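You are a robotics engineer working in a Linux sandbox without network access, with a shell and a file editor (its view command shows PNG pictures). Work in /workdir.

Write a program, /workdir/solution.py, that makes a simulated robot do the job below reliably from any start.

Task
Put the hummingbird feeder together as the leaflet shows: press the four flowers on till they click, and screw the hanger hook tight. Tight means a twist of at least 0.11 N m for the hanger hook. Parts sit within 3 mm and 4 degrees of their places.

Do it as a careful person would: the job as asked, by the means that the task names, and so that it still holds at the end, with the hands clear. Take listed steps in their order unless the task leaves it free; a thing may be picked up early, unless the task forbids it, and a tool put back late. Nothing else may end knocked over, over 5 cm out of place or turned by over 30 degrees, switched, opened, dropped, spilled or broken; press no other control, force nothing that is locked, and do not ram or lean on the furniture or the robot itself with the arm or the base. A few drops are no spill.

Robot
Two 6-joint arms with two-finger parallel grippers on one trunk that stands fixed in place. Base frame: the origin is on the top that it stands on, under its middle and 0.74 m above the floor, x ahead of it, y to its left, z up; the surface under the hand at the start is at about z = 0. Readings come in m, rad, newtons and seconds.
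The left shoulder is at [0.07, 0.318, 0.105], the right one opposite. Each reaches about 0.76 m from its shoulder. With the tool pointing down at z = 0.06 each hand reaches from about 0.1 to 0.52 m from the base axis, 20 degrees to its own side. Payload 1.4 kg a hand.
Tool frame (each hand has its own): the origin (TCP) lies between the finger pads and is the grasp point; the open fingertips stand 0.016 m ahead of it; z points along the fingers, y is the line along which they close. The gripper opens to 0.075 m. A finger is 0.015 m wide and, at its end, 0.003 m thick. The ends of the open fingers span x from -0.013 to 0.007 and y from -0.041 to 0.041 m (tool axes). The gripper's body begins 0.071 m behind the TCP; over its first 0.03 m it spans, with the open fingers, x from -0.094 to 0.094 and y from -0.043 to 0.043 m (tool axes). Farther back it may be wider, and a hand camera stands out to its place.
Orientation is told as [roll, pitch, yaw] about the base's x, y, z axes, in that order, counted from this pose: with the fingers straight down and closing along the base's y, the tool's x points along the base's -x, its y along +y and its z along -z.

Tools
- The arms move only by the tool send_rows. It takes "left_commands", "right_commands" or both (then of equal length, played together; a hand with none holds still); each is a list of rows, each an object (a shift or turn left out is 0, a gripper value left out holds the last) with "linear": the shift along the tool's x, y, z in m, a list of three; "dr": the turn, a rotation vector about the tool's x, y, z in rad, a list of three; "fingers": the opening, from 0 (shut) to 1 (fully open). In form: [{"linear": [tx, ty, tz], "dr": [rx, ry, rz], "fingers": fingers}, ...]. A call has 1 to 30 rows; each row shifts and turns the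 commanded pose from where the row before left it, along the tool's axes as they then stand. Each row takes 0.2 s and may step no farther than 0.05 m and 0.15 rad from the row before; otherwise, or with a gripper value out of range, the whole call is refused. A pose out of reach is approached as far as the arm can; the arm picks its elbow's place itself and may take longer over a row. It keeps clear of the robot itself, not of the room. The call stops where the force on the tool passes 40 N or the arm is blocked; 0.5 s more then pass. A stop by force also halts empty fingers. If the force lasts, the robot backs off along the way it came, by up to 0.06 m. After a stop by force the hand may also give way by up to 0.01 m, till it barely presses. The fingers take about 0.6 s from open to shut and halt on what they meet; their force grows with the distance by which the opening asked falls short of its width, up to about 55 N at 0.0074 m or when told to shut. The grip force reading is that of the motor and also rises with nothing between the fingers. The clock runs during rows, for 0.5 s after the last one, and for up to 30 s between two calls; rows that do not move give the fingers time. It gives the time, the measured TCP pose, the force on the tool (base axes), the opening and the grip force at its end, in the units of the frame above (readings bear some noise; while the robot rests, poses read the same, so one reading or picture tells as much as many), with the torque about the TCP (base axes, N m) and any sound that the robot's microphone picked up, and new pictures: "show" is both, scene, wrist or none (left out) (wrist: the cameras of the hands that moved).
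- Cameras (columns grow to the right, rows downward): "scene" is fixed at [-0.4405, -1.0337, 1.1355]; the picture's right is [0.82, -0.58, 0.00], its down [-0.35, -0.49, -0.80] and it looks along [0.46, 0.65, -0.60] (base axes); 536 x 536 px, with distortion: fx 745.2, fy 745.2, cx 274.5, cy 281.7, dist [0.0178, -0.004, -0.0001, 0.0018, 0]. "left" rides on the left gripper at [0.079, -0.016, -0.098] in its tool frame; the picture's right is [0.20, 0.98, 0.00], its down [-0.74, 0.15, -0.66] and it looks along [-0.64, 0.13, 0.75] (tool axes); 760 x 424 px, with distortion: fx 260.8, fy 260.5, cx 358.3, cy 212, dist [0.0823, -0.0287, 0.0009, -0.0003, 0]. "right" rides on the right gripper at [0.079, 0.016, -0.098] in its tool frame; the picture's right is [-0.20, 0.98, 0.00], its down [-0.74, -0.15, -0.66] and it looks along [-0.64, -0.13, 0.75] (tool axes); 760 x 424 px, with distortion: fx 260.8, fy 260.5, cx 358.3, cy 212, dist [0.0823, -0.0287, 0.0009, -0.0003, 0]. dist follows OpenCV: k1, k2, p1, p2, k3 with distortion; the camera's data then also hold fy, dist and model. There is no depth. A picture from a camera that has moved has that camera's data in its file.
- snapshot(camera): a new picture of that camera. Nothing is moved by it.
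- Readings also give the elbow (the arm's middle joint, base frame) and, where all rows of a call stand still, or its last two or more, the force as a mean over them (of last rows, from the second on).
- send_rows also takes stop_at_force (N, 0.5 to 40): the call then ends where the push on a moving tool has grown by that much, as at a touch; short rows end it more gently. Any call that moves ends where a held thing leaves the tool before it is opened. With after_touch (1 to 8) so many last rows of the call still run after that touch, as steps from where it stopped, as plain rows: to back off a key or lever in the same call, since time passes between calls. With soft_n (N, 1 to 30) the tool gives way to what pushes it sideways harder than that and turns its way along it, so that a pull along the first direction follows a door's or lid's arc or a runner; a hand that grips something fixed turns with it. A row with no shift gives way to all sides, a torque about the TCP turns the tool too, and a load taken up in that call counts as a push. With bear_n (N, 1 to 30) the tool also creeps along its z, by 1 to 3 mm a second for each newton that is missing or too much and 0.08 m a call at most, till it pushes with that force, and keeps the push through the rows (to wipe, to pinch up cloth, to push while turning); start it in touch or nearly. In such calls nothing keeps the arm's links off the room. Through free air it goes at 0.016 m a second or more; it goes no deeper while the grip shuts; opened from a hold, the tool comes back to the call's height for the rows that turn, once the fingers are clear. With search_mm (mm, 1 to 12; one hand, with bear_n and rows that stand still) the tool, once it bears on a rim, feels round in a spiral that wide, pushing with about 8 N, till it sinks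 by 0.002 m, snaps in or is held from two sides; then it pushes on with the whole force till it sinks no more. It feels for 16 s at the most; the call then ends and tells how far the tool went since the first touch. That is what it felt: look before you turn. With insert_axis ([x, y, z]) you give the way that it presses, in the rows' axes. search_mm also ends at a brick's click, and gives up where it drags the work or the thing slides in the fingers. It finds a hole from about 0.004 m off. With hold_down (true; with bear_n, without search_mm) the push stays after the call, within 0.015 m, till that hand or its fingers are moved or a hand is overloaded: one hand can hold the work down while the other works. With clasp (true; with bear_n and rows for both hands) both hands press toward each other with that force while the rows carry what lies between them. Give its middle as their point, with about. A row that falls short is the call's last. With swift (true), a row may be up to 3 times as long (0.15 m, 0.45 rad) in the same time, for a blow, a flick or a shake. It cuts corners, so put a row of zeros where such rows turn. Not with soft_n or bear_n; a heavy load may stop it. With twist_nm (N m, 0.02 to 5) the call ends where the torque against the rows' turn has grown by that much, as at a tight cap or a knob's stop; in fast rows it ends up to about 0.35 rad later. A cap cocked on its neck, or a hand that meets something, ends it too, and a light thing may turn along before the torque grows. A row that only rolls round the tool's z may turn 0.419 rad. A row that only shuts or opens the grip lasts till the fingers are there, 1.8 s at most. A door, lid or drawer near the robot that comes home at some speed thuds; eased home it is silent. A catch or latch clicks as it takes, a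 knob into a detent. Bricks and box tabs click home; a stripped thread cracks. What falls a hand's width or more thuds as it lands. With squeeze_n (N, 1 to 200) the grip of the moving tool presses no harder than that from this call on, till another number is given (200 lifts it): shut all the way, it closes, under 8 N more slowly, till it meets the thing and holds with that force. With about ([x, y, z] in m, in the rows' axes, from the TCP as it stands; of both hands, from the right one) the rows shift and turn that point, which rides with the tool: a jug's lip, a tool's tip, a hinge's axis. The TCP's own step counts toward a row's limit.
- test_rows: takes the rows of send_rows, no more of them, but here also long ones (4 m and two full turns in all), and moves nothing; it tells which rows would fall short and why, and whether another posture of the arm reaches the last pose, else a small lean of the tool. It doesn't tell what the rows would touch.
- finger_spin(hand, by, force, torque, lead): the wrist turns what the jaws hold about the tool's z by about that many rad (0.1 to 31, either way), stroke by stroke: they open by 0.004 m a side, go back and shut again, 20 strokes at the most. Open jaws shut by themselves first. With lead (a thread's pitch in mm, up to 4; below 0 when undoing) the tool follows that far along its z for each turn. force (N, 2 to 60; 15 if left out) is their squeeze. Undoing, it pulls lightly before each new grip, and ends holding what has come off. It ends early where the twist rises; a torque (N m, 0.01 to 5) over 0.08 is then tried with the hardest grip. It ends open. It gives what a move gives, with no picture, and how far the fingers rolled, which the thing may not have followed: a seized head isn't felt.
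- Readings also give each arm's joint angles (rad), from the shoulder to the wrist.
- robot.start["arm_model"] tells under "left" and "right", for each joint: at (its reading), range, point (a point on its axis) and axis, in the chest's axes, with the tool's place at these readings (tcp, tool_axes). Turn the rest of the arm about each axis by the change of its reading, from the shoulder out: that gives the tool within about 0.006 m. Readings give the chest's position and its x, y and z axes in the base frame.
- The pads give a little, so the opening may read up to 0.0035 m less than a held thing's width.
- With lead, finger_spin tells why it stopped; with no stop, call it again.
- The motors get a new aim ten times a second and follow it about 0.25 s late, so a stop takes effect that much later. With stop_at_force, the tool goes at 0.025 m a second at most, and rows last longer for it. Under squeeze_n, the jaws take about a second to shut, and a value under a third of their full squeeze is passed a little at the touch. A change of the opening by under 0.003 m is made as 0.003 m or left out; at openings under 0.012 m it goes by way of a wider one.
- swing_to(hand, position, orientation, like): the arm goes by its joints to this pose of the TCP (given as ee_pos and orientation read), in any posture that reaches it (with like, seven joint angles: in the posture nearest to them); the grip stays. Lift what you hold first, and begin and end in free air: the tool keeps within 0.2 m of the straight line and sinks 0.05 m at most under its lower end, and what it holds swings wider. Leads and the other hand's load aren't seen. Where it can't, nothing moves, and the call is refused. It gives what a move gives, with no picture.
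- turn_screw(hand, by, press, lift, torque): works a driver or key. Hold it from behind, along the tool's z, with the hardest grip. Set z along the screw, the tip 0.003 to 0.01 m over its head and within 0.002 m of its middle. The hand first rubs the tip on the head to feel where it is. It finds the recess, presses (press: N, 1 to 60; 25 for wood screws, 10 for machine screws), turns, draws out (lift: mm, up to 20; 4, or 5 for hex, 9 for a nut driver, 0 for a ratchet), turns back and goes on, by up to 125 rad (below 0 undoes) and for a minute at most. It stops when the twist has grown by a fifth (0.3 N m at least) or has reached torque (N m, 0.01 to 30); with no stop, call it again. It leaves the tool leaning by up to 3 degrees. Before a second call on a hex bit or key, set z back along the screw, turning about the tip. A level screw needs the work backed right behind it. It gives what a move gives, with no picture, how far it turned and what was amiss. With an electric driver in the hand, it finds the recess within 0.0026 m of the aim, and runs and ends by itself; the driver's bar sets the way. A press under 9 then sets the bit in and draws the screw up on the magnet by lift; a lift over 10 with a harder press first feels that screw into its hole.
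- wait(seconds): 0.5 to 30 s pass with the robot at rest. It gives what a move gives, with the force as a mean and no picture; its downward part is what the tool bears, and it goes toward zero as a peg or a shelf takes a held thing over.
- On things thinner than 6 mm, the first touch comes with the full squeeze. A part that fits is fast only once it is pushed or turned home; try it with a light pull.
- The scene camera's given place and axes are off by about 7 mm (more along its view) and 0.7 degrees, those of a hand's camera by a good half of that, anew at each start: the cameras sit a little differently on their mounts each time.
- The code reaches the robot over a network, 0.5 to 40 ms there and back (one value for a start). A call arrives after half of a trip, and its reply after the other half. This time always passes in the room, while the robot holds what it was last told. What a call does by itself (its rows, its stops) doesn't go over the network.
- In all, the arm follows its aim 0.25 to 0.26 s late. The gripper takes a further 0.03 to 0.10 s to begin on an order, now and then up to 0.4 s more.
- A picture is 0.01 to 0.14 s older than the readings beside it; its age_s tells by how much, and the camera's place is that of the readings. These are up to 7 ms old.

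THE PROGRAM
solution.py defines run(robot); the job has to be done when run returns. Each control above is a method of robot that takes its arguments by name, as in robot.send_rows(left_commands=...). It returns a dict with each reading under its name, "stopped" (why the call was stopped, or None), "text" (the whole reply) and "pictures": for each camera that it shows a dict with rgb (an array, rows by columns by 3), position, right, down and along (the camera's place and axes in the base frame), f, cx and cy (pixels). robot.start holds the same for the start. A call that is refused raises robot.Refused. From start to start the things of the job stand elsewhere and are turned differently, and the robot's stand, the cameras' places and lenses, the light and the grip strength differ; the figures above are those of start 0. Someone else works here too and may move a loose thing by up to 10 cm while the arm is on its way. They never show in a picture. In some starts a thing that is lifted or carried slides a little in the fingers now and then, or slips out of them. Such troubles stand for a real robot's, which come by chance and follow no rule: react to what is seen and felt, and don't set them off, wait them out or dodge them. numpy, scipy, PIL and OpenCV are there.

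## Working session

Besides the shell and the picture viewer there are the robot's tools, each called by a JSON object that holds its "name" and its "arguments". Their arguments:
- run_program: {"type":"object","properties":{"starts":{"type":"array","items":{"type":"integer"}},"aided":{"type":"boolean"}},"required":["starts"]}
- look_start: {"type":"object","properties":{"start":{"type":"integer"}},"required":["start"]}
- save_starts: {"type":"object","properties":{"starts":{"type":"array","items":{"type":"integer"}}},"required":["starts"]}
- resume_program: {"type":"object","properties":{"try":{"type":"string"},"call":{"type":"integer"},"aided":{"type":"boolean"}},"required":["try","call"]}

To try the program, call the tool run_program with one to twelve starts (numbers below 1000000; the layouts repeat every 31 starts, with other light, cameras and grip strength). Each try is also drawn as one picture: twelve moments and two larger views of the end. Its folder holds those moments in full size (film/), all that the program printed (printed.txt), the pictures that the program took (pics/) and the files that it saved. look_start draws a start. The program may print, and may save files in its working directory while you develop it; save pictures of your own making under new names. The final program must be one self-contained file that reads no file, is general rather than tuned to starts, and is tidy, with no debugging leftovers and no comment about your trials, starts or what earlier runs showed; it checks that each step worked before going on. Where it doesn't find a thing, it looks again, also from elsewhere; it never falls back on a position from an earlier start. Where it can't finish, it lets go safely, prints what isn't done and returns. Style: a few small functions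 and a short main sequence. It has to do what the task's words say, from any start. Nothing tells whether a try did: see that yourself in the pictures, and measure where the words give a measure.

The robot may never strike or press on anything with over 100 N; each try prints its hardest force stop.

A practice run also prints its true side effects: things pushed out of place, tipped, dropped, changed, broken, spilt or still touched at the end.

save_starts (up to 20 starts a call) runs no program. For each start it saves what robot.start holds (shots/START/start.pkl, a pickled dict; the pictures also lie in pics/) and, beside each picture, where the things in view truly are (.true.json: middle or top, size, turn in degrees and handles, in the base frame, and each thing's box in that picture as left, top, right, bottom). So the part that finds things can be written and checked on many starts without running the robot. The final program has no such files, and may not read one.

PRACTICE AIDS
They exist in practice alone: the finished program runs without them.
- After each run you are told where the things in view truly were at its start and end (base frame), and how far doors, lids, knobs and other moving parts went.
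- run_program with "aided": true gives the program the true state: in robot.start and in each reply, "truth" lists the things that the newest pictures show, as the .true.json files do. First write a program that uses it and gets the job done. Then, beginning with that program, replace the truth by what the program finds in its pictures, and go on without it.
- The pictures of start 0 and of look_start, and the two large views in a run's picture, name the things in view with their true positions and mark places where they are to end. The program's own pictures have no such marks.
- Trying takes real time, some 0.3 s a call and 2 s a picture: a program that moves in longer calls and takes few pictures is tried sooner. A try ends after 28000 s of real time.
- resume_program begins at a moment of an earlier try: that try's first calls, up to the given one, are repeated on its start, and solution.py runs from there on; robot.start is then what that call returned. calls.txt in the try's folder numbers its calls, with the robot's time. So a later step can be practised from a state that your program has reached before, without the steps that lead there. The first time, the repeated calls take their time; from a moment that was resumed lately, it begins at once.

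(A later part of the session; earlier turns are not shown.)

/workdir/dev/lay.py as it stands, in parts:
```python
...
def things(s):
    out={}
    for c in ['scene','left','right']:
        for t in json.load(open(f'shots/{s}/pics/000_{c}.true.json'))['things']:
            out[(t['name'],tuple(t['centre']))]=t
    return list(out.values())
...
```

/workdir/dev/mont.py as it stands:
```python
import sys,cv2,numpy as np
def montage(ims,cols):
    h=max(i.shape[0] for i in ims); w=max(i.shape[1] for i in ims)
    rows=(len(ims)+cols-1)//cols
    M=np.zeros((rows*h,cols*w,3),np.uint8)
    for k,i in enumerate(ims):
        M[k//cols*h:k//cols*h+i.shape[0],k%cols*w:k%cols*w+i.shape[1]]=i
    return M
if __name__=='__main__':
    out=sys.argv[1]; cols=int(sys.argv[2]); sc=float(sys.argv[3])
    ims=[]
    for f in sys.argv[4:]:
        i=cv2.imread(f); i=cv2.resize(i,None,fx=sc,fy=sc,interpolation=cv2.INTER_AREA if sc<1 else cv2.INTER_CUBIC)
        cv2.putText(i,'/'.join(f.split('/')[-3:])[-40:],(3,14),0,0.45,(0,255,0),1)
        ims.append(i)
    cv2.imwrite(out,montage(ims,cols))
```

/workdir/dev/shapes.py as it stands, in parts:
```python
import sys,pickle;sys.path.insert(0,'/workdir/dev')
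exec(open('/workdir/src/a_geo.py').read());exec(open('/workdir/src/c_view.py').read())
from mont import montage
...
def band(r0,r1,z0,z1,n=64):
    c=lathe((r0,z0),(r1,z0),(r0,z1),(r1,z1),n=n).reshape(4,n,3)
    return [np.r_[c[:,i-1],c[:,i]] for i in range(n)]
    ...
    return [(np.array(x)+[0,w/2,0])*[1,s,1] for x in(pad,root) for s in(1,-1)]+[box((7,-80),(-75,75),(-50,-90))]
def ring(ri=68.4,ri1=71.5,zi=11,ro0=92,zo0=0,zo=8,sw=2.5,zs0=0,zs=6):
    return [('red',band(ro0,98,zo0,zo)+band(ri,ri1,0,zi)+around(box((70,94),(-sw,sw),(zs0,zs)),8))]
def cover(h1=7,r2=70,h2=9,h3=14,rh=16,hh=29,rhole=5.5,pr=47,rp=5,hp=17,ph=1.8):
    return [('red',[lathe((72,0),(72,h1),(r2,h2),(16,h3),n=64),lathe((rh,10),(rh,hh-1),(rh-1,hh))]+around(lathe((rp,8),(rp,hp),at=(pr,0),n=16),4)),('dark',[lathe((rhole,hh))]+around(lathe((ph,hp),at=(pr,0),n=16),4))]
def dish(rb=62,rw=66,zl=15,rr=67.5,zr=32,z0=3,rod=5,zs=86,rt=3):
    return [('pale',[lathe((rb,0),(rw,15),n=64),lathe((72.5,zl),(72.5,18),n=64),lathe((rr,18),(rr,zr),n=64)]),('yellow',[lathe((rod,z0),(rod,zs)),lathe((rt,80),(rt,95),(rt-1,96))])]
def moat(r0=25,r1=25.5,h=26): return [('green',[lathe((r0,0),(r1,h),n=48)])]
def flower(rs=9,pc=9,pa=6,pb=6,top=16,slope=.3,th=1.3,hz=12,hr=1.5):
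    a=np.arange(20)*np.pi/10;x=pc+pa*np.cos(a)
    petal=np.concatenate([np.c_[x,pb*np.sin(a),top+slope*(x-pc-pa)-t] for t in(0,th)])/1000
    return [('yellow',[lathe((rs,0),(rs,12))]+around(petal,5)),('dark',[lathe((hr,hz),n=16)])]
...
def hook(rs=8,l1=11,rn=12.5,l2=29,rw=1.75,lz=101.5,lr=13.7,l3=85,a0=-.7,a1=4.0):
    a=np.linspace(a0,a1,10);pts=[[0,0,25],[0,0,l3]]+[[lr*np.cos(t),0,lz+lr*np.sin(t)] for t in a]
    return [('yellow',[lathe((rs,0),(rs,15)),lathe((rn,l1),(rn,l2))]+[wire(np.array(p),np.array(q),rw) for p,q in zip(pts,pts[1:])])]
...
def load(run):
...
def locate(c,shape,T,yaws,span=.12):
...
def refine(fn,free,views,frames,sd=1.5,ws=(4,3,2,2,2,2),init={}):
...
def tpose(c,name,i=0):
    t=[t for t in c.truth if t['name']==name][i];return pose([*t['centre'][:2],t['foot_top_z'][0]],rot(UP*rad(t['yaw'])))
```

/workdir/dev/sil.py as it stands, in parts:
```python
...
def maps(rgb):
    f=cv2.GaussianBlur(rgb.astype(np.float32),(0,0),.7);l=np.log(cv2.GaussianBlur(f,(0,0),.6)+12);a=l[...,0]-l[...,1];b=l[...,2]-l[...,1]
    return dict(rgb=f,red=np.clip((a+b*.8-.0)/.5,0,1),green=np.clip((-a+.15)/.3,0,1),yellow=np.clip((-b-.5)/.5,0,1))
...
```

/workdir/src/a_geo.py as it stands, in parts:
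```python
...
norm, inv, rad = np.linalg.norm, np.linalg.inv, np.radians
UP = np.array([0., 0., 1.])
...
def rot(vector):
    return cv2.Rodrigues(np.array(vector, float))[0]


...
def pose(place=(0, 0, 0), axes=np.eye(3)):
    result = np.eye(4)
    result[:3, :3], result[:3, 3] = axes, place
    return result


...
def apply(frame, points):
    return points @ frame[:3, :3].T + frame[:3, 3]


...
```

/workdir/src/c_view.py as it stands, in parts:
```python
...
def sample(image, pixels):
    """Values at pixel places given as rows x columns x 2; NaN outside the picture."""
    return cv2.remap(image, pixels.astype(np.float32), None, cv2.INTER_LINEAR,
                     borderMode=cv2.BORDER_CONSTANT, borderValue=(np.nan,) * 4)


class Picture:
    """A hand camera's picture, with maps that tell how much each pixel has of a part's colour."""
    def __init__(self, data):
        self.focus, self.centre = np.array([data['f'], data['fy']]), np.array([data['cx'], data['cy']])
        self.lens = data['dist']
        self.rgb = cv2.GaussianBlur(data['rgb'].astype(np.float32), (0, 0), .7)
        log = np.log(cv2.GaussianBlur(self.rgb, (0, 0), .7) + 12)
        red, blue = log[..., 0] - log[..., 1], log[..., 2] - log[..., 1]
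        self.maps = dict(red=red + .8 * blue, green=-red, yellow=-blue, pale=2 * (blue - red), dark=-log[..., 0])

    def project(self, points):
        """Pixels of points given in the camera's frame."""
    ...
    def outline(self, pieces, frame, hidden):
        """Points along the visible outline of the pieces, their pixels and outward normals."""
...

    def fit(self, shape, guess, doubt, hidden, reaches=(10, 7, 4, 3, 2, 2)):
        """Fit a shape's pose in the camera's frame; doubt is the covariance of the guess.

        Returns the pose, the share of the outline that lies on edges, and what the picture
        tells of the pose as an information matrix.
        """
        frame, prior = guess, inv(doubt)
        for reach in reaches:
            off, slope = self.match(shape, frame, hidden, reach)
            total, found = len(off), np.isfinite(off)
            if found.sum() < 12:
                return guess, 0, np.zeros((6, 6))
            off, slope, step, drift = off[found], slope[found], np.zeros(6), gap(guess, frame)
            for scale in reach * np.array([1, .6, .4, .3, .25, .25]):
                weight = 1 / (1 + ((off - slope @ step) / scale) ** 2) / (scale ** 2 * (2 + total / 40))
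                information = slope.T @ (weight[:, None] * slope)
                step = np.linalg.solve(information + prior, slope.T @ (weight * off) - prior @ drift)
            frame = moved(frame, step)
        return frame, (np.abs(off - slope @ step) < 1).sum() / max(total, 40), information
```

View /workdir/dev/a.png

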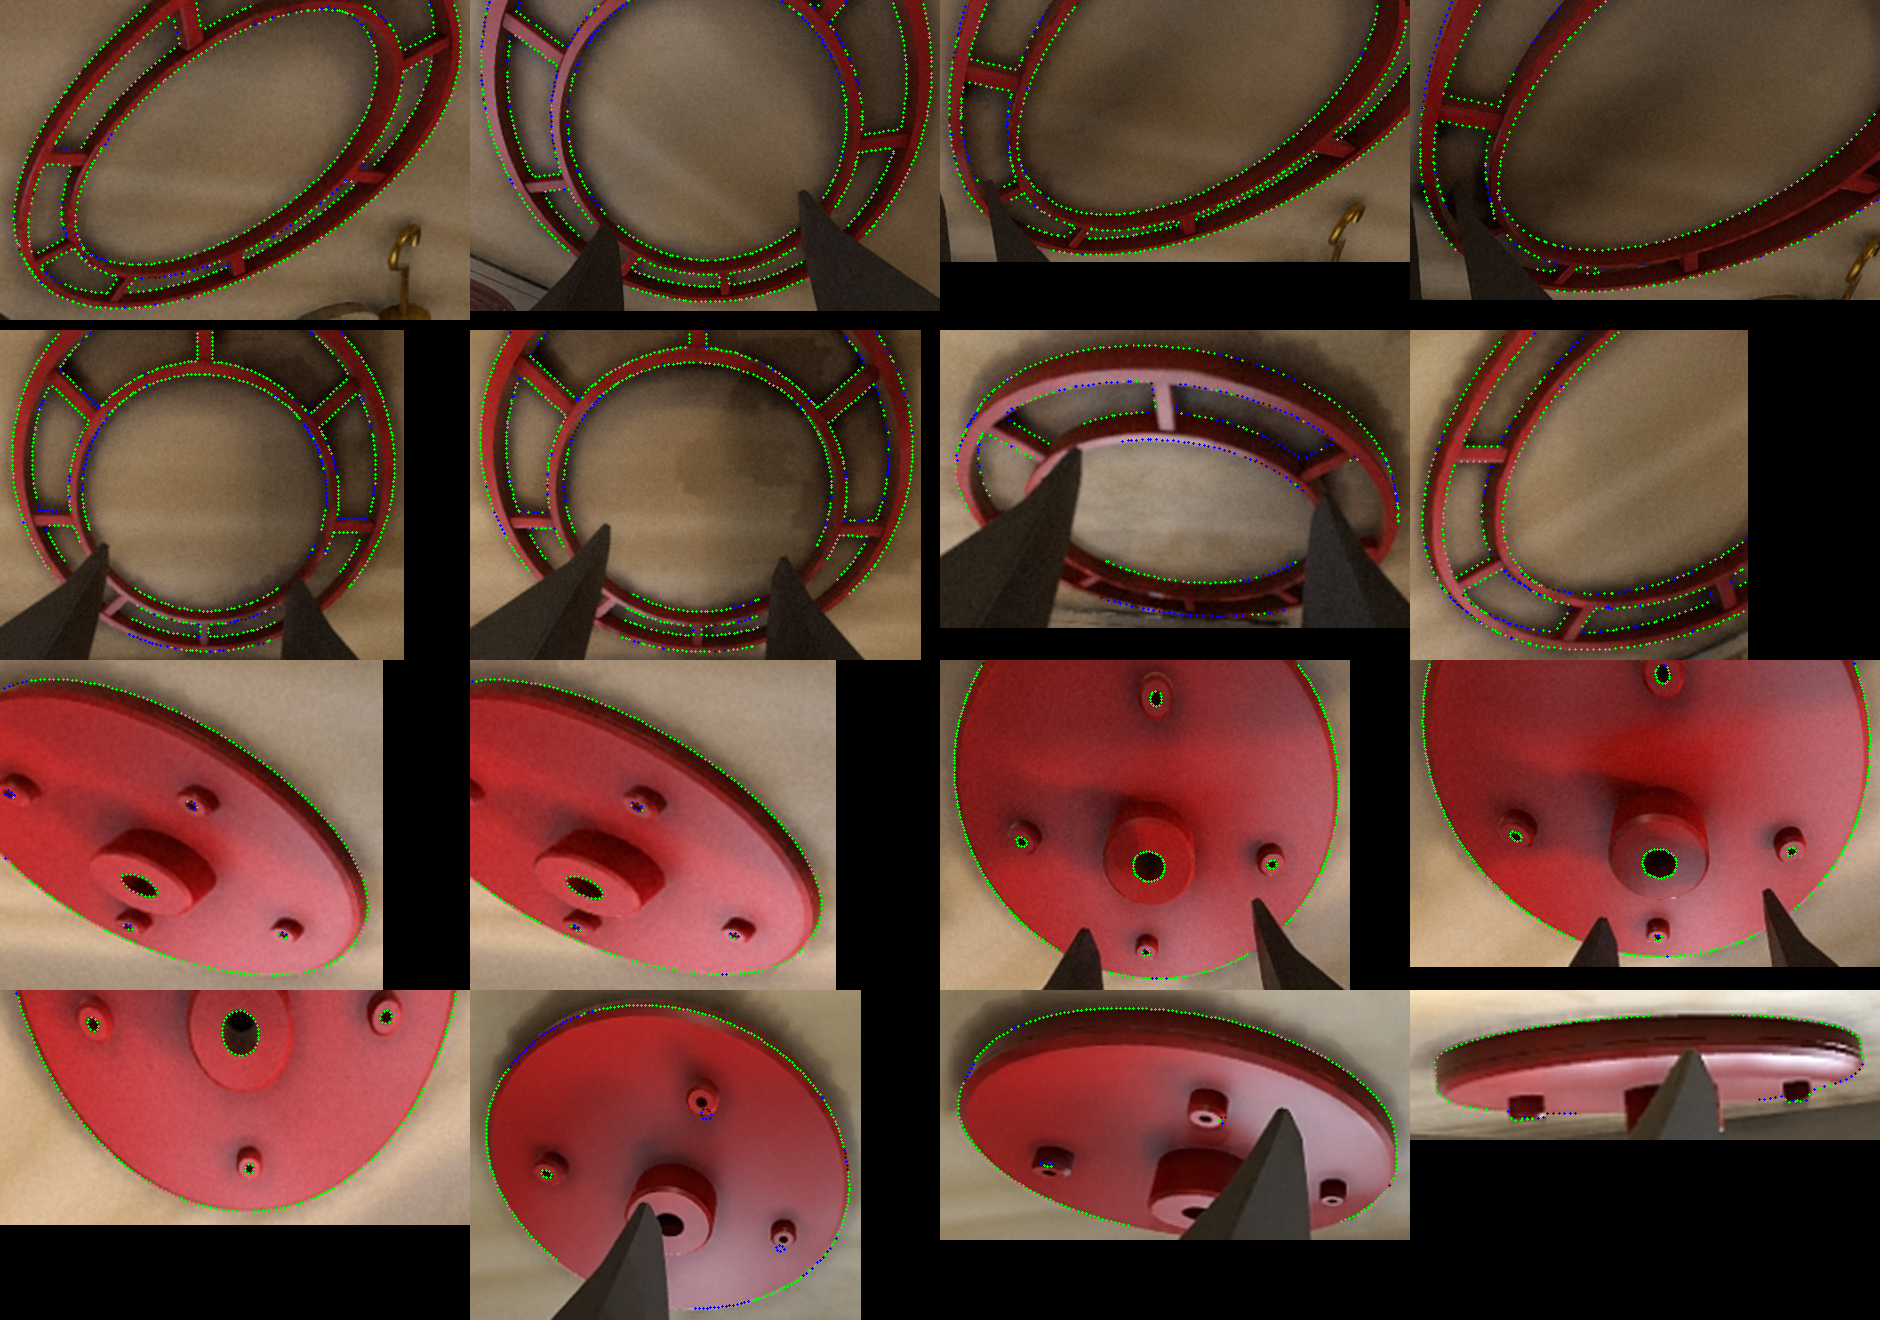

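```bash
cd /workdir; python - <<'E'
import sys;sys.path.insert(0,'dev')
from lay import things
import collections
S=collections.defaultdict(collections.Counter)
for s in range(40):
    for t in things(s): S[t['name']][tuple(t['size'])]+=1
for k,v in S.items(): print(k,dict(v))
E
python - <<'E'
import re
p='/workdir/src/c_view.py';s=open(p).read()
s=s.replace('''    def fit(self, shape''','''    def contrast(self, shape, frame, hidden):
        """How much more of its colours a shape has just inside its outline than just outside."""
        total = 0
        for colour, pieces in shape:
            _, pixels, normals = self.outline(pieces, frame, hidden)
            if len(pixels):
                level = sample(self.maps[colour], pixels[:, None] + np.array([[-2], [2]]) * normals[:, None])
                total += np.nanmean(np.r_[0, np.tanh(3 * (level[:, 0] - level[:, 1]))])
        return total

    def fit(self, shape''')
open(p,'w').write(s)
p='/workdir/dev/shapes.py';s=open(p).read()
s+='''
def spin(c,shape,F,period,step):
    for it in range(2):
        F=max((F@pose(axes=rot(UP*rad(a))) for a in np.arange(0,period,step)),key=lambda f:c.contrast(shape,f,c.hid))
        F=c.fit(shape,F,np.diag(np.r_[[.005]*3,[.04]*3]**2),c.hid,(4,3,2,2))[0]
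    return F
'''
s=s.replace("ri=68.4,ri1=71.5,zi=11,ro0=92,zo0=0,zo=8,sw=2.5,zs0=0,zs=6","ri=68.2,ri1=72,zi=10.3,ro0=93,zi0=0,zo=10.5,sw=3,zs0=2.4,zs=8.3").replace("band(ro0,98,zo0,zo)+band(ri,ri1,0,zi)","band(ro0,98,0,zo)+band(ri,ri1,zi0,zi)")
s=s.replace("h1=7,r2=70,h2=9,h3=14,rh=16,hh=29,rhole=5.5,pr=47,rp=5,hp=17,ph=1.8","h1=8.2,r2=70.3,h2=10,h3=11,rh=16,hh=28.5,rhole=5.7,pr=47.6,rp=5,hp=17.8,ph=1.76")
open(p,'w').write(s)
E
cat > dev/s1.py <<'E'
from shapes import *
A=load('runs/004_start1');B=load('runs/007_start29')
ims=[]
V=[B[0],B[10],B[11],B[12],B[13],A[14],A[15],A[16]]
F=[spin(c,cover(),locate(c,cover(),tpose(c,'feeder cover'),[0,.4,-.4,.8])[0],90,2) for c in V]
ims+=refine(cover,'h1 r2 h2 h3 rh hh rhole pr rp hp ph'.split(),V,F)[2][5:]
V=[B[0],B[1],B[2],B[4],A[10],A[11],A[12]]
F=[locate(c,dish(),tpose(c,'nectar dish'),[0],.02 if c in B else .08)[0] for c in V]
ims+=refine(dish,'rb rw zl rr zr z0 rod zs rt'.split(),V,F,ws=(7,5,4,3,2,2,2))[2]
V=[A[8],A[9],A[13],A[2]]
F=[locate(c,moat(),tpose(c,'ant moat'),[0])[0] for c in V]
ims+=refine(moat,'r0 h'.split(),V,F)[2]
def near(c,name,uv):
    return min((tpose(c,name,i) for i in range(sum(t['name']==name for t in c.truth))),key=lambda T:norm(c.project(apply(inv(c.eye),T[:3,3]))-uv))
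V=[A[16],A[17],A[18],A[14],B[8],B[7]];U=[(200,60),(365,200),(365,200),(680,110),(150,225),(185,160)]
F=[spin(c,flower(),locate(c,flower(),near(c,'feeder flower',u),[0,.4,.8],.2)[0],72,4) for c,u in zip(V,U)]
ims+=refine(flower,'rs pc pa pb slope th hz hr'.split(),V,F,ws=(7,5,4,3,2,2,2))[2]
cv2.imwrite('dev/a.png',montage(ims,4))
E
time python dev/s1.py
```

```text
nectar dish {(0.145, 0.145, 0.096): 40}
perch ring {(0.196, 0.196, 0.011): 40}
feeder cover {(0.144, 0.144, 0.029): 40}
ant moat {(0.051, 0.051, 0.026): 38}
feeder flower {(0.03, 0.03, 0.016): 154}
hanger hook {(0.031, 0.025, 0.117): 40}
blue pot {(0.052, 0.052, 0.074): 12}
hook block {(0.056, 0.056, 0.02): 36}
purple pot {(0.052, 0.052, 0.074): 23}
pink pot {(0.052, 0.052, 0.074): 3}
yellow plant label {(0.026, 0.002, 0.044): 21}
yellow pot {(0.052, 0.052, 0.074): 7}
pink plant label {(0.026, 0.002, 0.044): 14}
feeder leaflet {(0.42, 0.193, 0.265): 30}
label stand {(0.16, 0.04, 0.022): 12}
purple plant label {(0.026, 0.002, 0.044): 9}
blue plant label {(0.026, 0.002, 0.044): 6}
med 0.117 h1=8.52±0.37, r2=70.47±0.49, h2=10.19±0.63, h3=11.00±1.50, rh=16.00±1.50, hh=28.66±0.28, rhole=5.75±0.06, pr=47.58±0.10, rp=5.18±1.48, hp=18.31±0.29, ph=1.75±0.05
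  share 0.93 [ 0.402  -0.468  -0.0032] [ 0.1 -0. ] yaw 47
  share 0.96 [ 0.4015 -0.4676 -0.003 ] [0.3 0.1] yaw 47
  share 1.00 [ 0.4    -0.4709 -0.0033] [0.5 0.4] yaw 47
  share 0.99 [ 0.3995 -0.4711 -0.005 ] [0.5 0.5] yaw 47
  share 0.99 [ 0.3812 -0.4559 -0.0038] [0.4 0.5] yaw 54
  share 0.85 [ 0.4696 -0.318  -0.0024] [ 2.1 -3.2] yaw 156
  share 0.94 [ 0.4708 -0.3662 -0.005 ] [-0.5 -2. ] yaw 152
  share 0.71 [ 0.4717 -0.3666 -0.0033] [-0.7 -3. ] yaw -167Traceback (most recent call last):
  File "/workdir/dev/s1.py", line 8, in <module>
    F=[locate(c,dish(),tpose(c,'nectar dish'),[0],.02 if c in B else .08)[0] for c in V]
       ~~~~~~~~~~~~~~~~~~~~~~~~~~~~~~~~~~~~~~~~~~~~~~~~~~~~~~~~~~~~~~~~~~^^^
TypeError: 'NoneType' object is not subscriptable

real	0m2.456s
user	0m2.442s
sys	0m0.392s
```

```bash
cd /workdir; sed -i 's/V=\[B\[0\],B\[1\],B\[2\],B\[4\],A\[10\],A\[11\],A\[12\]\]/V=[B[0],B[1],B[2],A[10]]/' dev/s1.py; time python dev/s1.py | tail -n +10
```

```text
med 0.252 rb=62.00±1.50, rw=66.00±1.50, zl=14.10±1.09, rr=68.21±0.16, zr=35.08±0.70, z0=1.41±0.87, rod=4.81±0.04, zs=88.49±0.41, rt=2.78±0.17
  share 0.81 [ 0.3036 -0.2196 -0.0043] [-0.4  0.1] yaw 62
  share 0.86 [ 0.3052 -0.2199 -0.0038] [-1.4  0.1] yaw 62
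  share 0.80 [ 0.3031 -0.2206 -0.0041] [-0.6  1. ] yaw 62
  share 0.90 [ 0.1927 -0.0188  0.0039] [-0.8  4.3] yaw -108
med 0.189 r0=27.87±0.25, h=26.31±0.51
  share 0.69 [ 0.222   0.2238 -0.0216] [-1.4  0.8] yaw -78
  share 0.75 [ 0.2223  0.2237 -0.0209] [ 0.4 -0.8] yaw -78
  share 0.73 [ 0.22    0.2224 -0.003 ] [2.1 1.9] yaw -78
  share 0.87 [ 0.2121  0.2309 -0.0038] [-0.5 -0.6] yaw -79
med 0.206 rs=8.57±0.07, pc=9.31±0.47, pa=6.20±0.47, pb=6.73±0.16, slope=0.02±0.02, th=1.38±0.15, hz=11.07±0.08, hr=1.75±0.07
  share 0.93 [ 0.2774 -0.3048 -0.0006] [-0.2 -2.9] yaw 158
  share 0.96 [ 0.2754 -0.3098 -0.001 ] [ 2.1 -1.9] yaw 156
  share 0.88 [ 0.274  -0.3095 -0.    ] [ 3.4 -3. ] yaw 157
  share 0.95 [ 0.4565 -0.0749  0.0056] [0.6 0.8] yaw 62
  share 0.86 [ 0.2827 -0.48   -0.0001] [ 1.3 -0.6] yaw 88
  share 0.98 [ 0.2847 -0.4807  0.0003] [1.  0.3] yaw 88
real	0m3.176s
user	0m3.518s
sys	0m0.372s
```

View /workdir/dev/a.png

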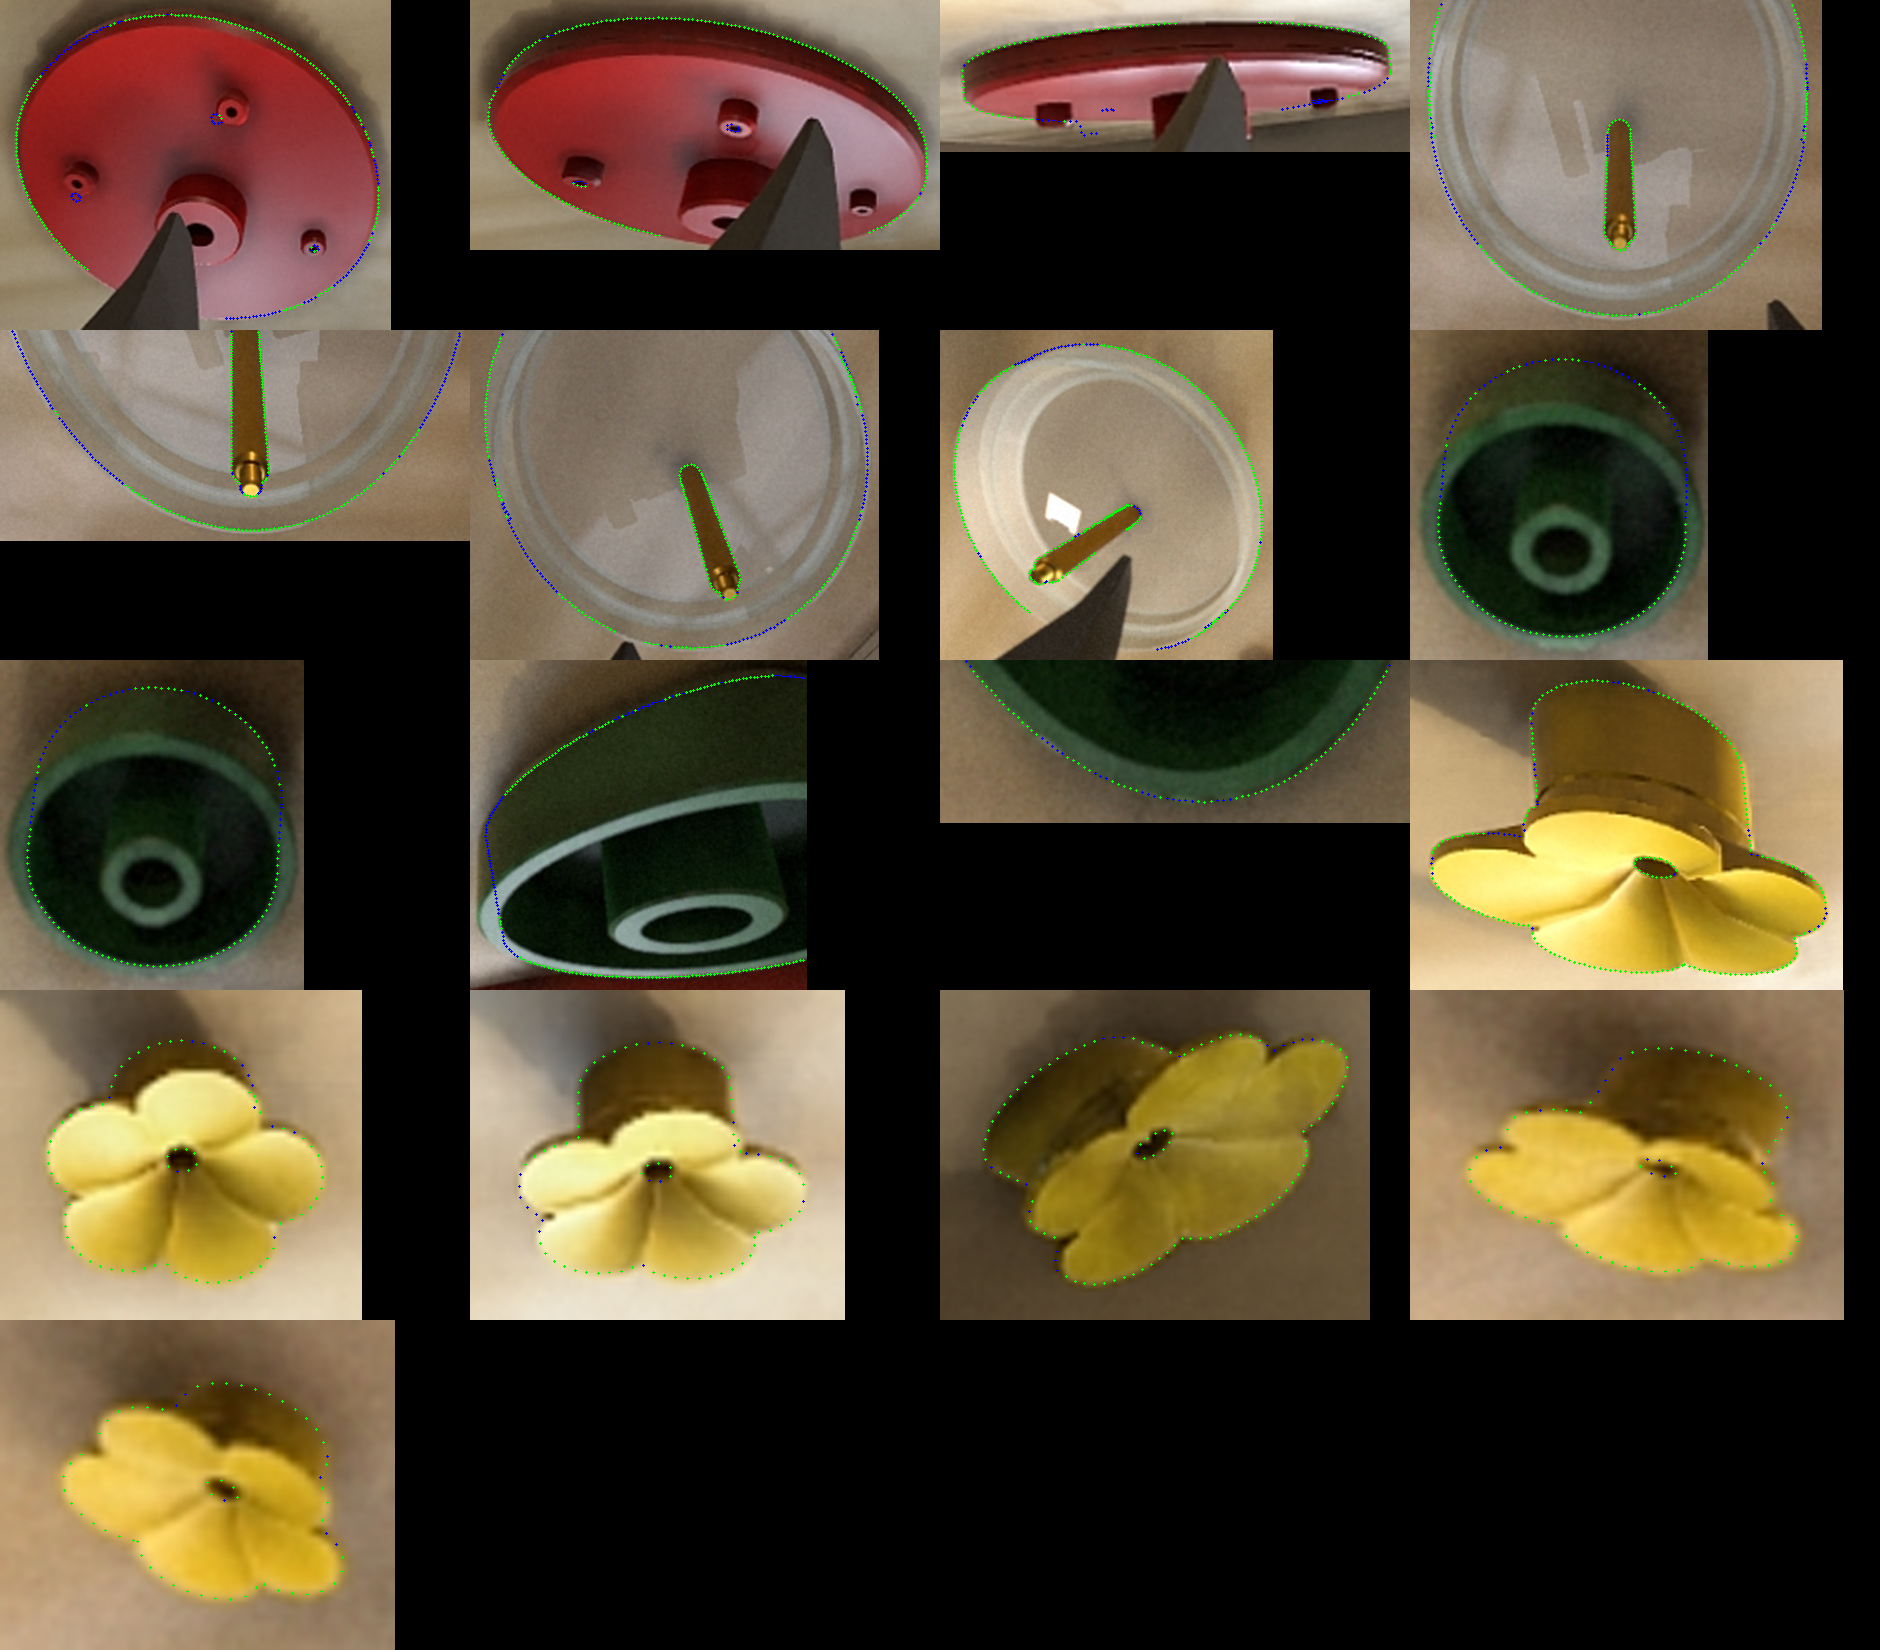

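```bash
cd /workdir; cat > dev/s2.py <<'E'
from shapes import *
import json
rows=[]
for s in range(40):
    d=pickle.load(open(f'shots/{s}/start.pkl','rb'))
    for h in('left','right'):
        p=d['pictures'][h];c=Picture(p);a=-c.maps['green'][:110];b=-c.maps['yellow'][:110]
        rows.append([s,np.median(a),np.median(b),np.median(c.rgb[:110,:,1]),*np.percentile(a,[25,75]),*np.percentile(b,[25,75]),np.median(np.abs(b[:,3:]-b[:,:-3]))])
R=np.array(rows);print(np.percentile(R,[0,5,25,50,75,95,100],axis=0)[:,1:])
print(R[np.argsort(R[:,2])][[0,1,2,3,-4,-3,-2,-1]])
ims=[]
for i in list(np.argsort(R[:,2])[[0,1,2,-3,-2,-1]])+list(np.argsort(R[:,1])[[0,1,-2,-1]])+list(np.argsort(R[:,3])[[0,-1]]):
    ims.append(cv2.resize(pickle.load(open(f'shots/{i//2}/start.pkl','rb'))['pictures'][('left','right')[i%2]]['rgb'][...,::-1],None,fx=.45,fy=.45,interpolation=cv2.INTER_AREA))
cv2.imwrite('dev/a.png',montage(ims,4))
E
python dev/s2.py
```

```text
[[ -0.      -0.3229  65.4035  -0.0236   0.0446  -0.6316  -0.2788   0.0025]
 [  0.0701  -0.2991  87.4872   0.0261   0.1001  -0.5194  -0.2495   0.0032]
 [  0.1107  -0.2457 105.1708   0.0685   0.1562  -0.3209  -0.1973   0.0042]
 [  0.1446  -0.2216 129.0027   0.1042   0.2056  -0.2786  -0.1623   0.0056]
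 [  0.1642  -0.1956 145.7004   0.1272   0.3893  -0.2487  -0.1291   0.0069]
 [  0.1984  -0.1642 172.3764   0.171    0.5249  -0.2172  -0.0547   0.0095]
 [  0.2201  -0.0001 195.4473   0.1929   0.8676  -0.1727   0.019    0.0127]]
[[  1.       0.2185  -0.3229 101.7368   0.1929   0.238   -0.3644  -0.2757   0.0089]
 [ 38.       0.1804  -0.3158 139.1443   0.1599   0.2028  -0.339   -0.2788   0.0048]
 [ 30.       0.1804  -0.3034 119.6452   0.1191   0.2236  -0.365   -0.2049   0.0044]
 [ 14.       0.2007  -0.3022 159.3622   0.1805   0.49    -0.5309  -0.263    0.0036]
 [  9.       0.0727  -0.1572 151.3968   0.0483   0.0922  -0.2147  -0.0959   0.0049]
 [  9.       0.0706  -0.1467  65.4035   0.0203   0.1005  -0.2284  -0.0457   0.0111]
 [ 37.       0.1443  -0.1414 144.062    0.0762   0.6078  -0.1929  -0.0222   0.0039]
 [ 24.      -0.      -0.0001 169.0862  -0.0236   0.0855  -0.1727   0.019    0.0025]]
```

View /workdir/dev/a.png

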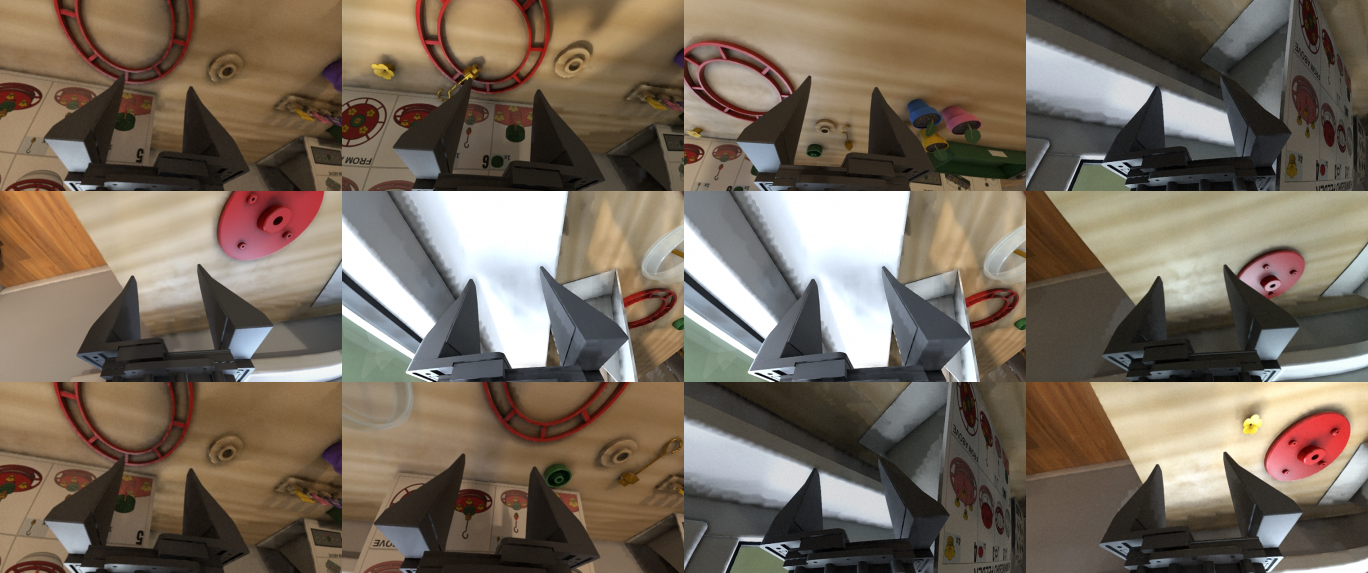

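```bash
cd /workdir; python dev/mont.py dev/a.png 3 1 shots/{24,9,12,3,16,17}/pics/000_scene.png; python - <<'E'
import pickle,numpy as np
for s in range(31):
    d=pickle.load(open(f'shots/{s}/start.pkl','rb'));print(s,d['left_ee_pos'],d['right_ee_pos'],np.round(d['pictures']['scene']['position'],2))
print(d.keys(),d['pictures']['left'].keys())
E
```

```text
0 [0.1932, 0.6281, 0.1088] [0.3997, -0.293, 0.1229] [-0.44 -1.03  1.14]
1 [0.3984, 0.2922, 0.1163] [0.3991, -0.2933, 0.1228] [-0.03 -0.49  0.84]
2 [0.3988, 0.2923, 0.1078] [0.3993, -0.2928, 0.1223] [0.03 1.1  0.45]
3 [0.4005, 0.2914, 0.113] [0.3136, -0.2922, 0.1326] [0.04 0.45 1.42]
4 [0.3996, 0.2909, 0.1152] [0.4015, -0.293, 0.1229] [-0.27 -0.73  0.83]
5 [0.3986, 0.2912, 0.1184] [0.3983, -0.2922, 0.1274] [-0.1   0.24  1.46]
6 [0.3997, 0.2923, 0.1156] [0.3991, -0.2931, 0.1226] [-0.    0.34  1.08]
7 [0.3986, 0.2925, 0.1146] [0.4006, -0.293, 0.1225] [-0.07 -0.48  0.86]
8 [0.3992, 0.2922, 0.1161] [0.3998, -0.2931, 0.1227] [-0.11  0.08  1.43]
9 [0.3982, 0.2929, 0.1283] [0.434, -0.2178, 0.1609] [-0.79  0.17  1.35]
10 [0.3993, 0.2918, 0.1156] [0.3996, -0.2934, 0.1234] [-0.58  1.02  1.5 ]
11 [0.4006, 0.2917, 0.1152] [0.4005, -0.2929, 0.1224] [-0.27  0.23  1.48]
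12 [0.3991, 0.2932, 0.1231] [0.3867, -0.2193, 0.1285] [-0.46  0.13  1.25]
13 [0.3986, 0.2921, 0.116] [0.4003, -0.2933, 0.1224] [-0.49  1.37  1.01]
14 [0.3998, 0.2915, 0.1148] [0.4008, -0.2928, 0.1221] [-0.54 -0.63  0.87]
15 [0.3995, 0.2925, 0.1154] [0.4007, -0.2926, 0.1223] [-0.05  0.55  0.93]
16 [0.3986, 0.2924, 0.1226] [0.4277, -0.2147, 0.1533] [-0.66  0.04  0.88]
17 [0.3981, 0.292, 0.1112] [0.399, -0.2919, 0.1223] [ 0.05 -0.93  0.89]
18 [0.3991, 0.2926, 0.1152] [0.3998, -0.2924, 0.1227] [-0.11 -1.16  0.85]
19 [0.399, 0.2924, 0.1166] [0.3988, -0.2918, 0.1226] [-0.21 -0.57  0.64]
20 [0.3985, 0.292, 0.1158] [0.3985, -0.2919, 0.1226] [ 0.04 -0.1   1.01]
21 [0.3998, 0.2926, 0.1156] [0.3986, -0.2919, 0.1227] [-0.3  -1.32  1.22]
22 [0.3996, 0.2918, 0.115] [0.399, -0.2918, 0.122] [-0.53  1.23  1.31]
23 [0.395, 0.2922, 0.1202] [0.4005, -0.2918, 0.1223] [-0.23  0.21  1.46]
24 [0.3994, 0.2928, 0.1171] [0.2382, -0.4634, 0.1735] [-0.26  0.23  0.73]
25 [0.3985, 0.2925, 0.1161] [0.3998, -0.293, 0.1231] [-0.08  0.09  1.18]
26 [0.4002, 0.2929, 0.1155] [0.3996, -0.2921, 0.123] [-0.16  0.11  1.41]
27 [0.3994, 0.2928, 0.1156] [0.3995, -0.294, 0.1232] [-0.23 -0.49  0.71]
28 [0.3999, 0.2927, 0.1152] [0.4009, -0.2929, 0.1223] [-0.19  0.86  0.94]
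29 [0.3981, 0.2921, 0.1154] [0.1863, -0.6274, 0.1162] [-0.23  0.4   0.85]
30 [0.1877, 0.6284, 0.1083] [0.3989, -0.293, 0.1226] [-0.21 -0.35  0.98]
dict_keys(['stopped', 'text', 't', 'left_ee_pos', 'left_orientation', 'left_contact_force', 'left_moment', 'left_grip_width', 'left_grasp_force', 'left_joint angles', 'left_elbow', 'right_ee_pos', 'right_orientation', 'right_contact_force', 'right_moment', 'right_grip_width', 'right_grasp_force', 'right_joint angles', 'right_elbow', 'chest position', 'chest axes', 'pictures', 'arm_model']) dict_keys(['position', 'right', 'down', 'along', 'f', 'cx', 'cy', 'fy', 'dist', 'model', 'age_s', 'rgb'])
```

View /workdir/dev/a.png

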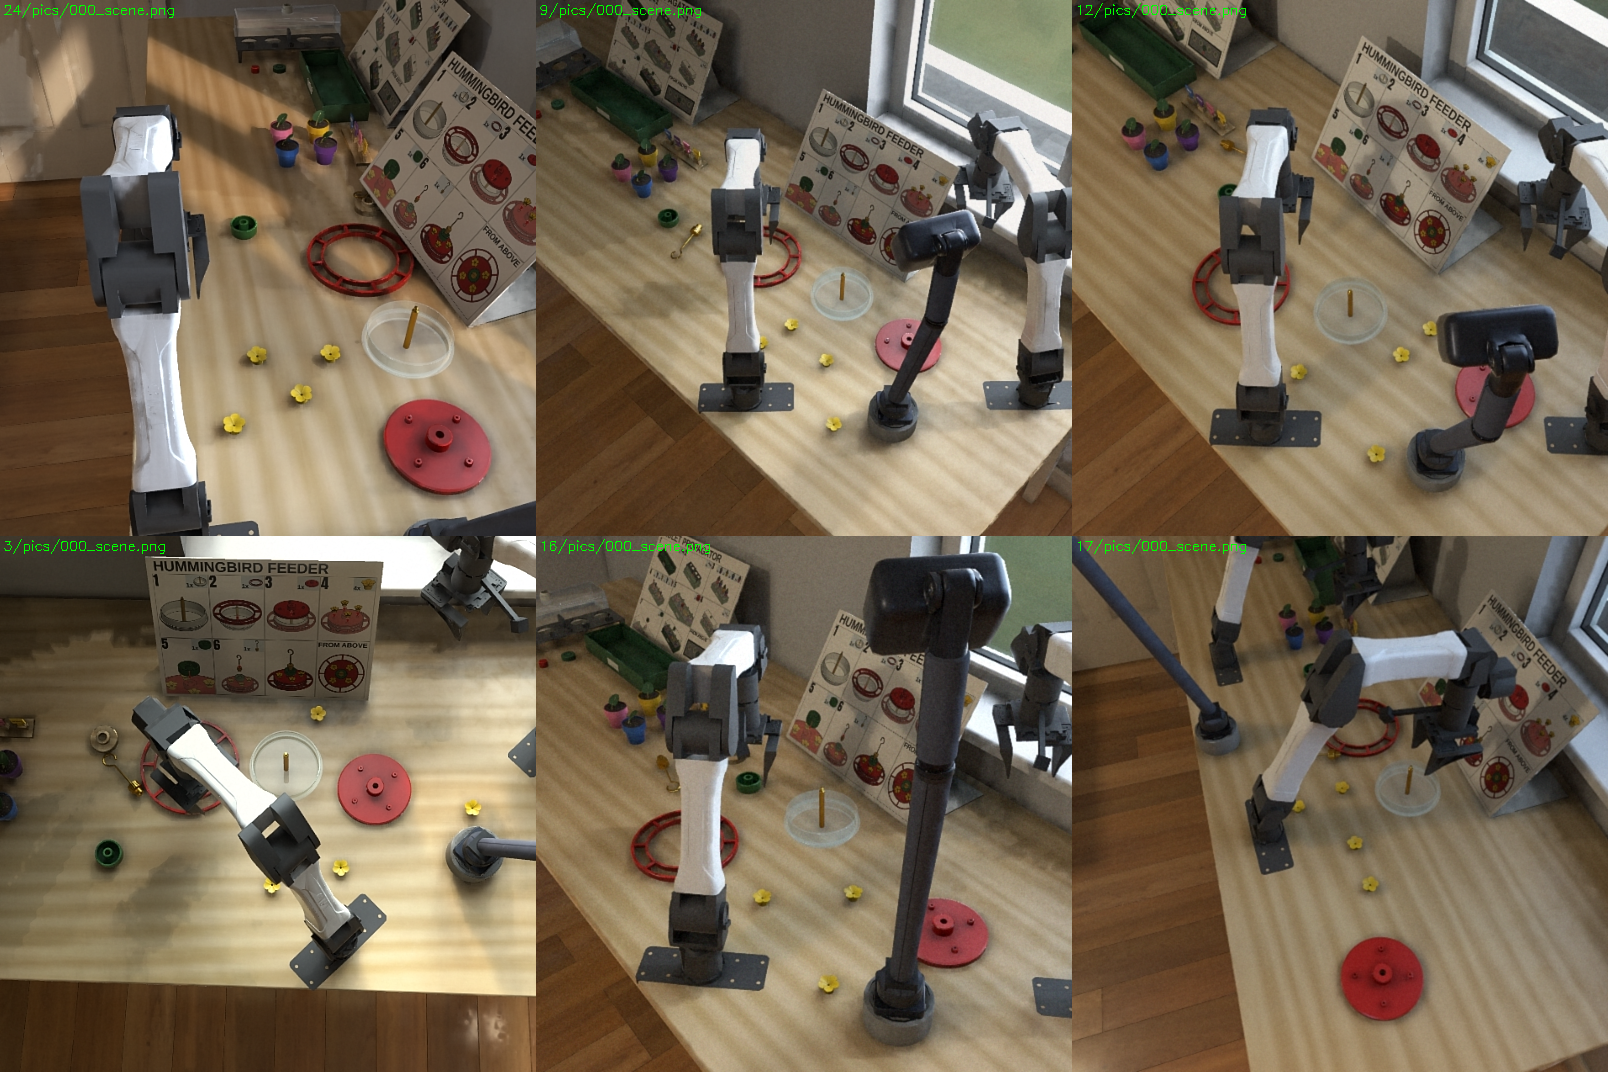

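```bash
cd /workdir; python - <<'E'
p='/workdir/src/c_view.py';s=open(p).read()
s=s.replace("""        self.maps = dict(red=red + .8 * blue, green=-red, yellow=-blue, pale=2 * (blue - red), dark=-log[..., 0])
""","""        self.maps = dict(red=np.minimum(red + .8 * blue, .45), green=np.minimum(-2 * red, .2),
                         yellow=np.minimum(-blue, .8), pale=np.minimum(2 * (blue - red), 0), dark=-log[..., 0])
""")
open(p,'w').write(s)
p='/workdir/dev/shapes.py';s=open(p).read()
s=s.replace("rs=9,pc=9,pa=6,pb=6,top=16,slope=.3,th=1.3,hz=12,hr=1.5","rs=8.5,pc=9,pa=6.1,pb=6.6,top=15.8,slope=0,th=1.35,hz=11,hr=1.7")
s=s.replace("rb=62,rw=66,zl=15,rr=67.5,zr=32,z0=3,rod=5,zs=86,rt=3","rb=62,rw=66,zl=14.5,rr=68,zr=36,z0=2,rod=4.8,zs=88.5,rt=2.9")
s=s.replace("hp=17.8","hp=16").replace("hh=28.5","hh=27")
open(p,'w').write(s)
E
cat > dev/s1.py <<'E'
from shapes import *
A=load('runs/004_start1');B=load('runs/007_start29')
for i in (14,15,16): A[i].hid=cv2.erode(A[i].hid,np.ones((15,15)))
ims=[]
V=[B[0],B[10],B[11],B[12],B[13],A[14],A[15],A[16]]
F=[spin(c,cover(),locate(c,cover(),tpose(c,'feeder cover'),[0,.4,-.4,.8])[0],90,2) for c in V[:-1]]
F.append(locate(V[-1],cover(),V[-2].eye@F[-1],[0])[0])
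ims+=refine(cover,'h1 r2 h2 h3 rh hh rhole pr rp hp ph'.split(),V,F,ws=(7,7,5,4,3,3,2,2,2))[2][4:]
V=[B[0],B[1],B[2],A[10]]
F=[locate(c,dish(),tpose(c,'nectar dish'),[0],.02 if c in B else .08)[0] for c in V]
ims+=refine(dish,'rb rw zl rr zr z0 rod zs rt'.split(),V,F,ws=(7,5,4,3,2,2,2))[2]
V=[A[8],A[9],A[13],A[2]]
F=[locate(c,moat(),tpose(c,'ant moat'),[0])[0] for c in V]
ims+=refine(moat,'r0 h'.split(),V,F)[2][1:3]
V=[A[5],A[6],A[7],A[8],A[9],B[4]];F=[]
for c in V:
    t=[t for t in c.truth if t['name']=='hanger hook'][0];best=None
    for yaw in np.arange(0,360,15):
        T=pose(t['centre'],rot(UP*rad(yaw))@rot([0,rad(t['tilt']),0]))@pose([0,0,-.0585])
        sh=[('yellow',hook()[0][1][:3])];o=locate(c,sh,T,[0],.08)
        if o and (best is None or o[1]>best[1]): best=o
    F.append(spin(c,hook(),best[0],360,10))
ims+=refine(hook,'rs l1 rn l2 rw lz lr l3 a0 a1'.split(),V,F,ws=(7,5,4,3,2,2,2),sd=3)[2]
cv2.imwrite('dev/a.png',montage(ims,4))
E
time python dev/s1.py
```

```text
med 0.102 h1=8.72±0.37, r2=69.34±0.80, h2=10.70±0.69, h3=11.00±1.50, rh=16.00±1.50, hh=28.51±0.29, rhole=5.77±0.05, pr=47.71±0.10, rp=5.61±0.78, hp=18.04±0.31, ph=1.75±0.05
  share 0.89 [ 0.4021 -0.4682 -0.0033] [0.  0.1] yaw 127
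  share 0.92 [ 0.4015 -0.4676 -0.0029] [0.2 0.1] yaw 56
  share 1.00 [ 0.4    -0.471  -0.0034] [0.6 0.3] yaw 47
  share 0.98 [ 0.3996 -0.4712 -0.0051] [0.6 0.4] yaw 48
  share 0.99 [ 0.3813 -0.4559 -0.004 ] [0.5 0.5] yaw 54
  share 0.84 [ 0.4691 -0.3177 -0.0037] [-0.4 -1.6] yaw 151
  share 0.94 [ 0.4708 -0.3662 -0.0049] [-0.6 -2. ] yaw 134
  share 0.78 [ 0.4718 -0.3666 -0.003 ] [-1.  -2.9] yaw 138
med 0.239 rb=62.00±1.50, rw=66.00±1.50, zl=13.99±1.06, rr=68.01±0.15, zr=36.53±0.67, z0=2.20±0.85, rod=4.81±0.04, zs=88.96±0.45, rt=2.89±0.18
  share 0.82 [ 0.3033 -0.2196 -0.005 ] [-0.1  0.1] yaw 61
  share 0.88 [ 0.3051 -0.2199 -0.0048] [-1.   0.2] yaw 62
  share 0.80 [ 0.303  -0.2204 -0.0049] [-0.3  0.7] yaw 62
  share 0.91 [ 0.1928 -0.0188  0.003 ] [-0.9  3.9] yaw -108
med 0.37 r0=24.66±0.26, h=22.51±0.57
  share 0.48 [ 0.2112  0.2273 -0.0037] [0.  1.9] yaw -78
  share 0.45 [ 0.2127  0.2263 -0.0065] [5.4 5. ] yaw -78
  share 0.76 [0.21   0.2221 0.0047] [0.1 1.3] yaw -78
  share 0.87 [ 0.2123  0.2306 -0.0005] [-0.3 -0.1] yaw -79
med 0.296 rs=7.90±0.22, l1=12.82±0.44, rn=12.37±0.24, l2=26.71±0.55, rw=1.63±0.04, lz=103.26±1.88, lr=14.01±0.35, l3=85.81±1.58, a0=-0.82±0.04, a1=4.11±0.06
  share 0.47 [0.243  0.4338 0.0133] [-14.1 -55. ] yaw -169
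  share 0.46 [0.1984 0.315  0.0169] [18.6 54.2] yaw 163
  share 0.85 [0.2258 0.4436 0.0136] [-10.3 -56.3] yaw -15
  share 0.64 [0.2301 0.4257 0.0106] [-11.5 -56.1] yaw 162
  share 0.70 [0.2288 0.4253 0.0119] [-11.3 -56.1] yaw -17
  share 0.80 [0.4114 0.2417 0.0054] [-38.1 -42.7] yaw -44
real	0m5.678s
user	0m6.079s
sys	0m0.446s
```

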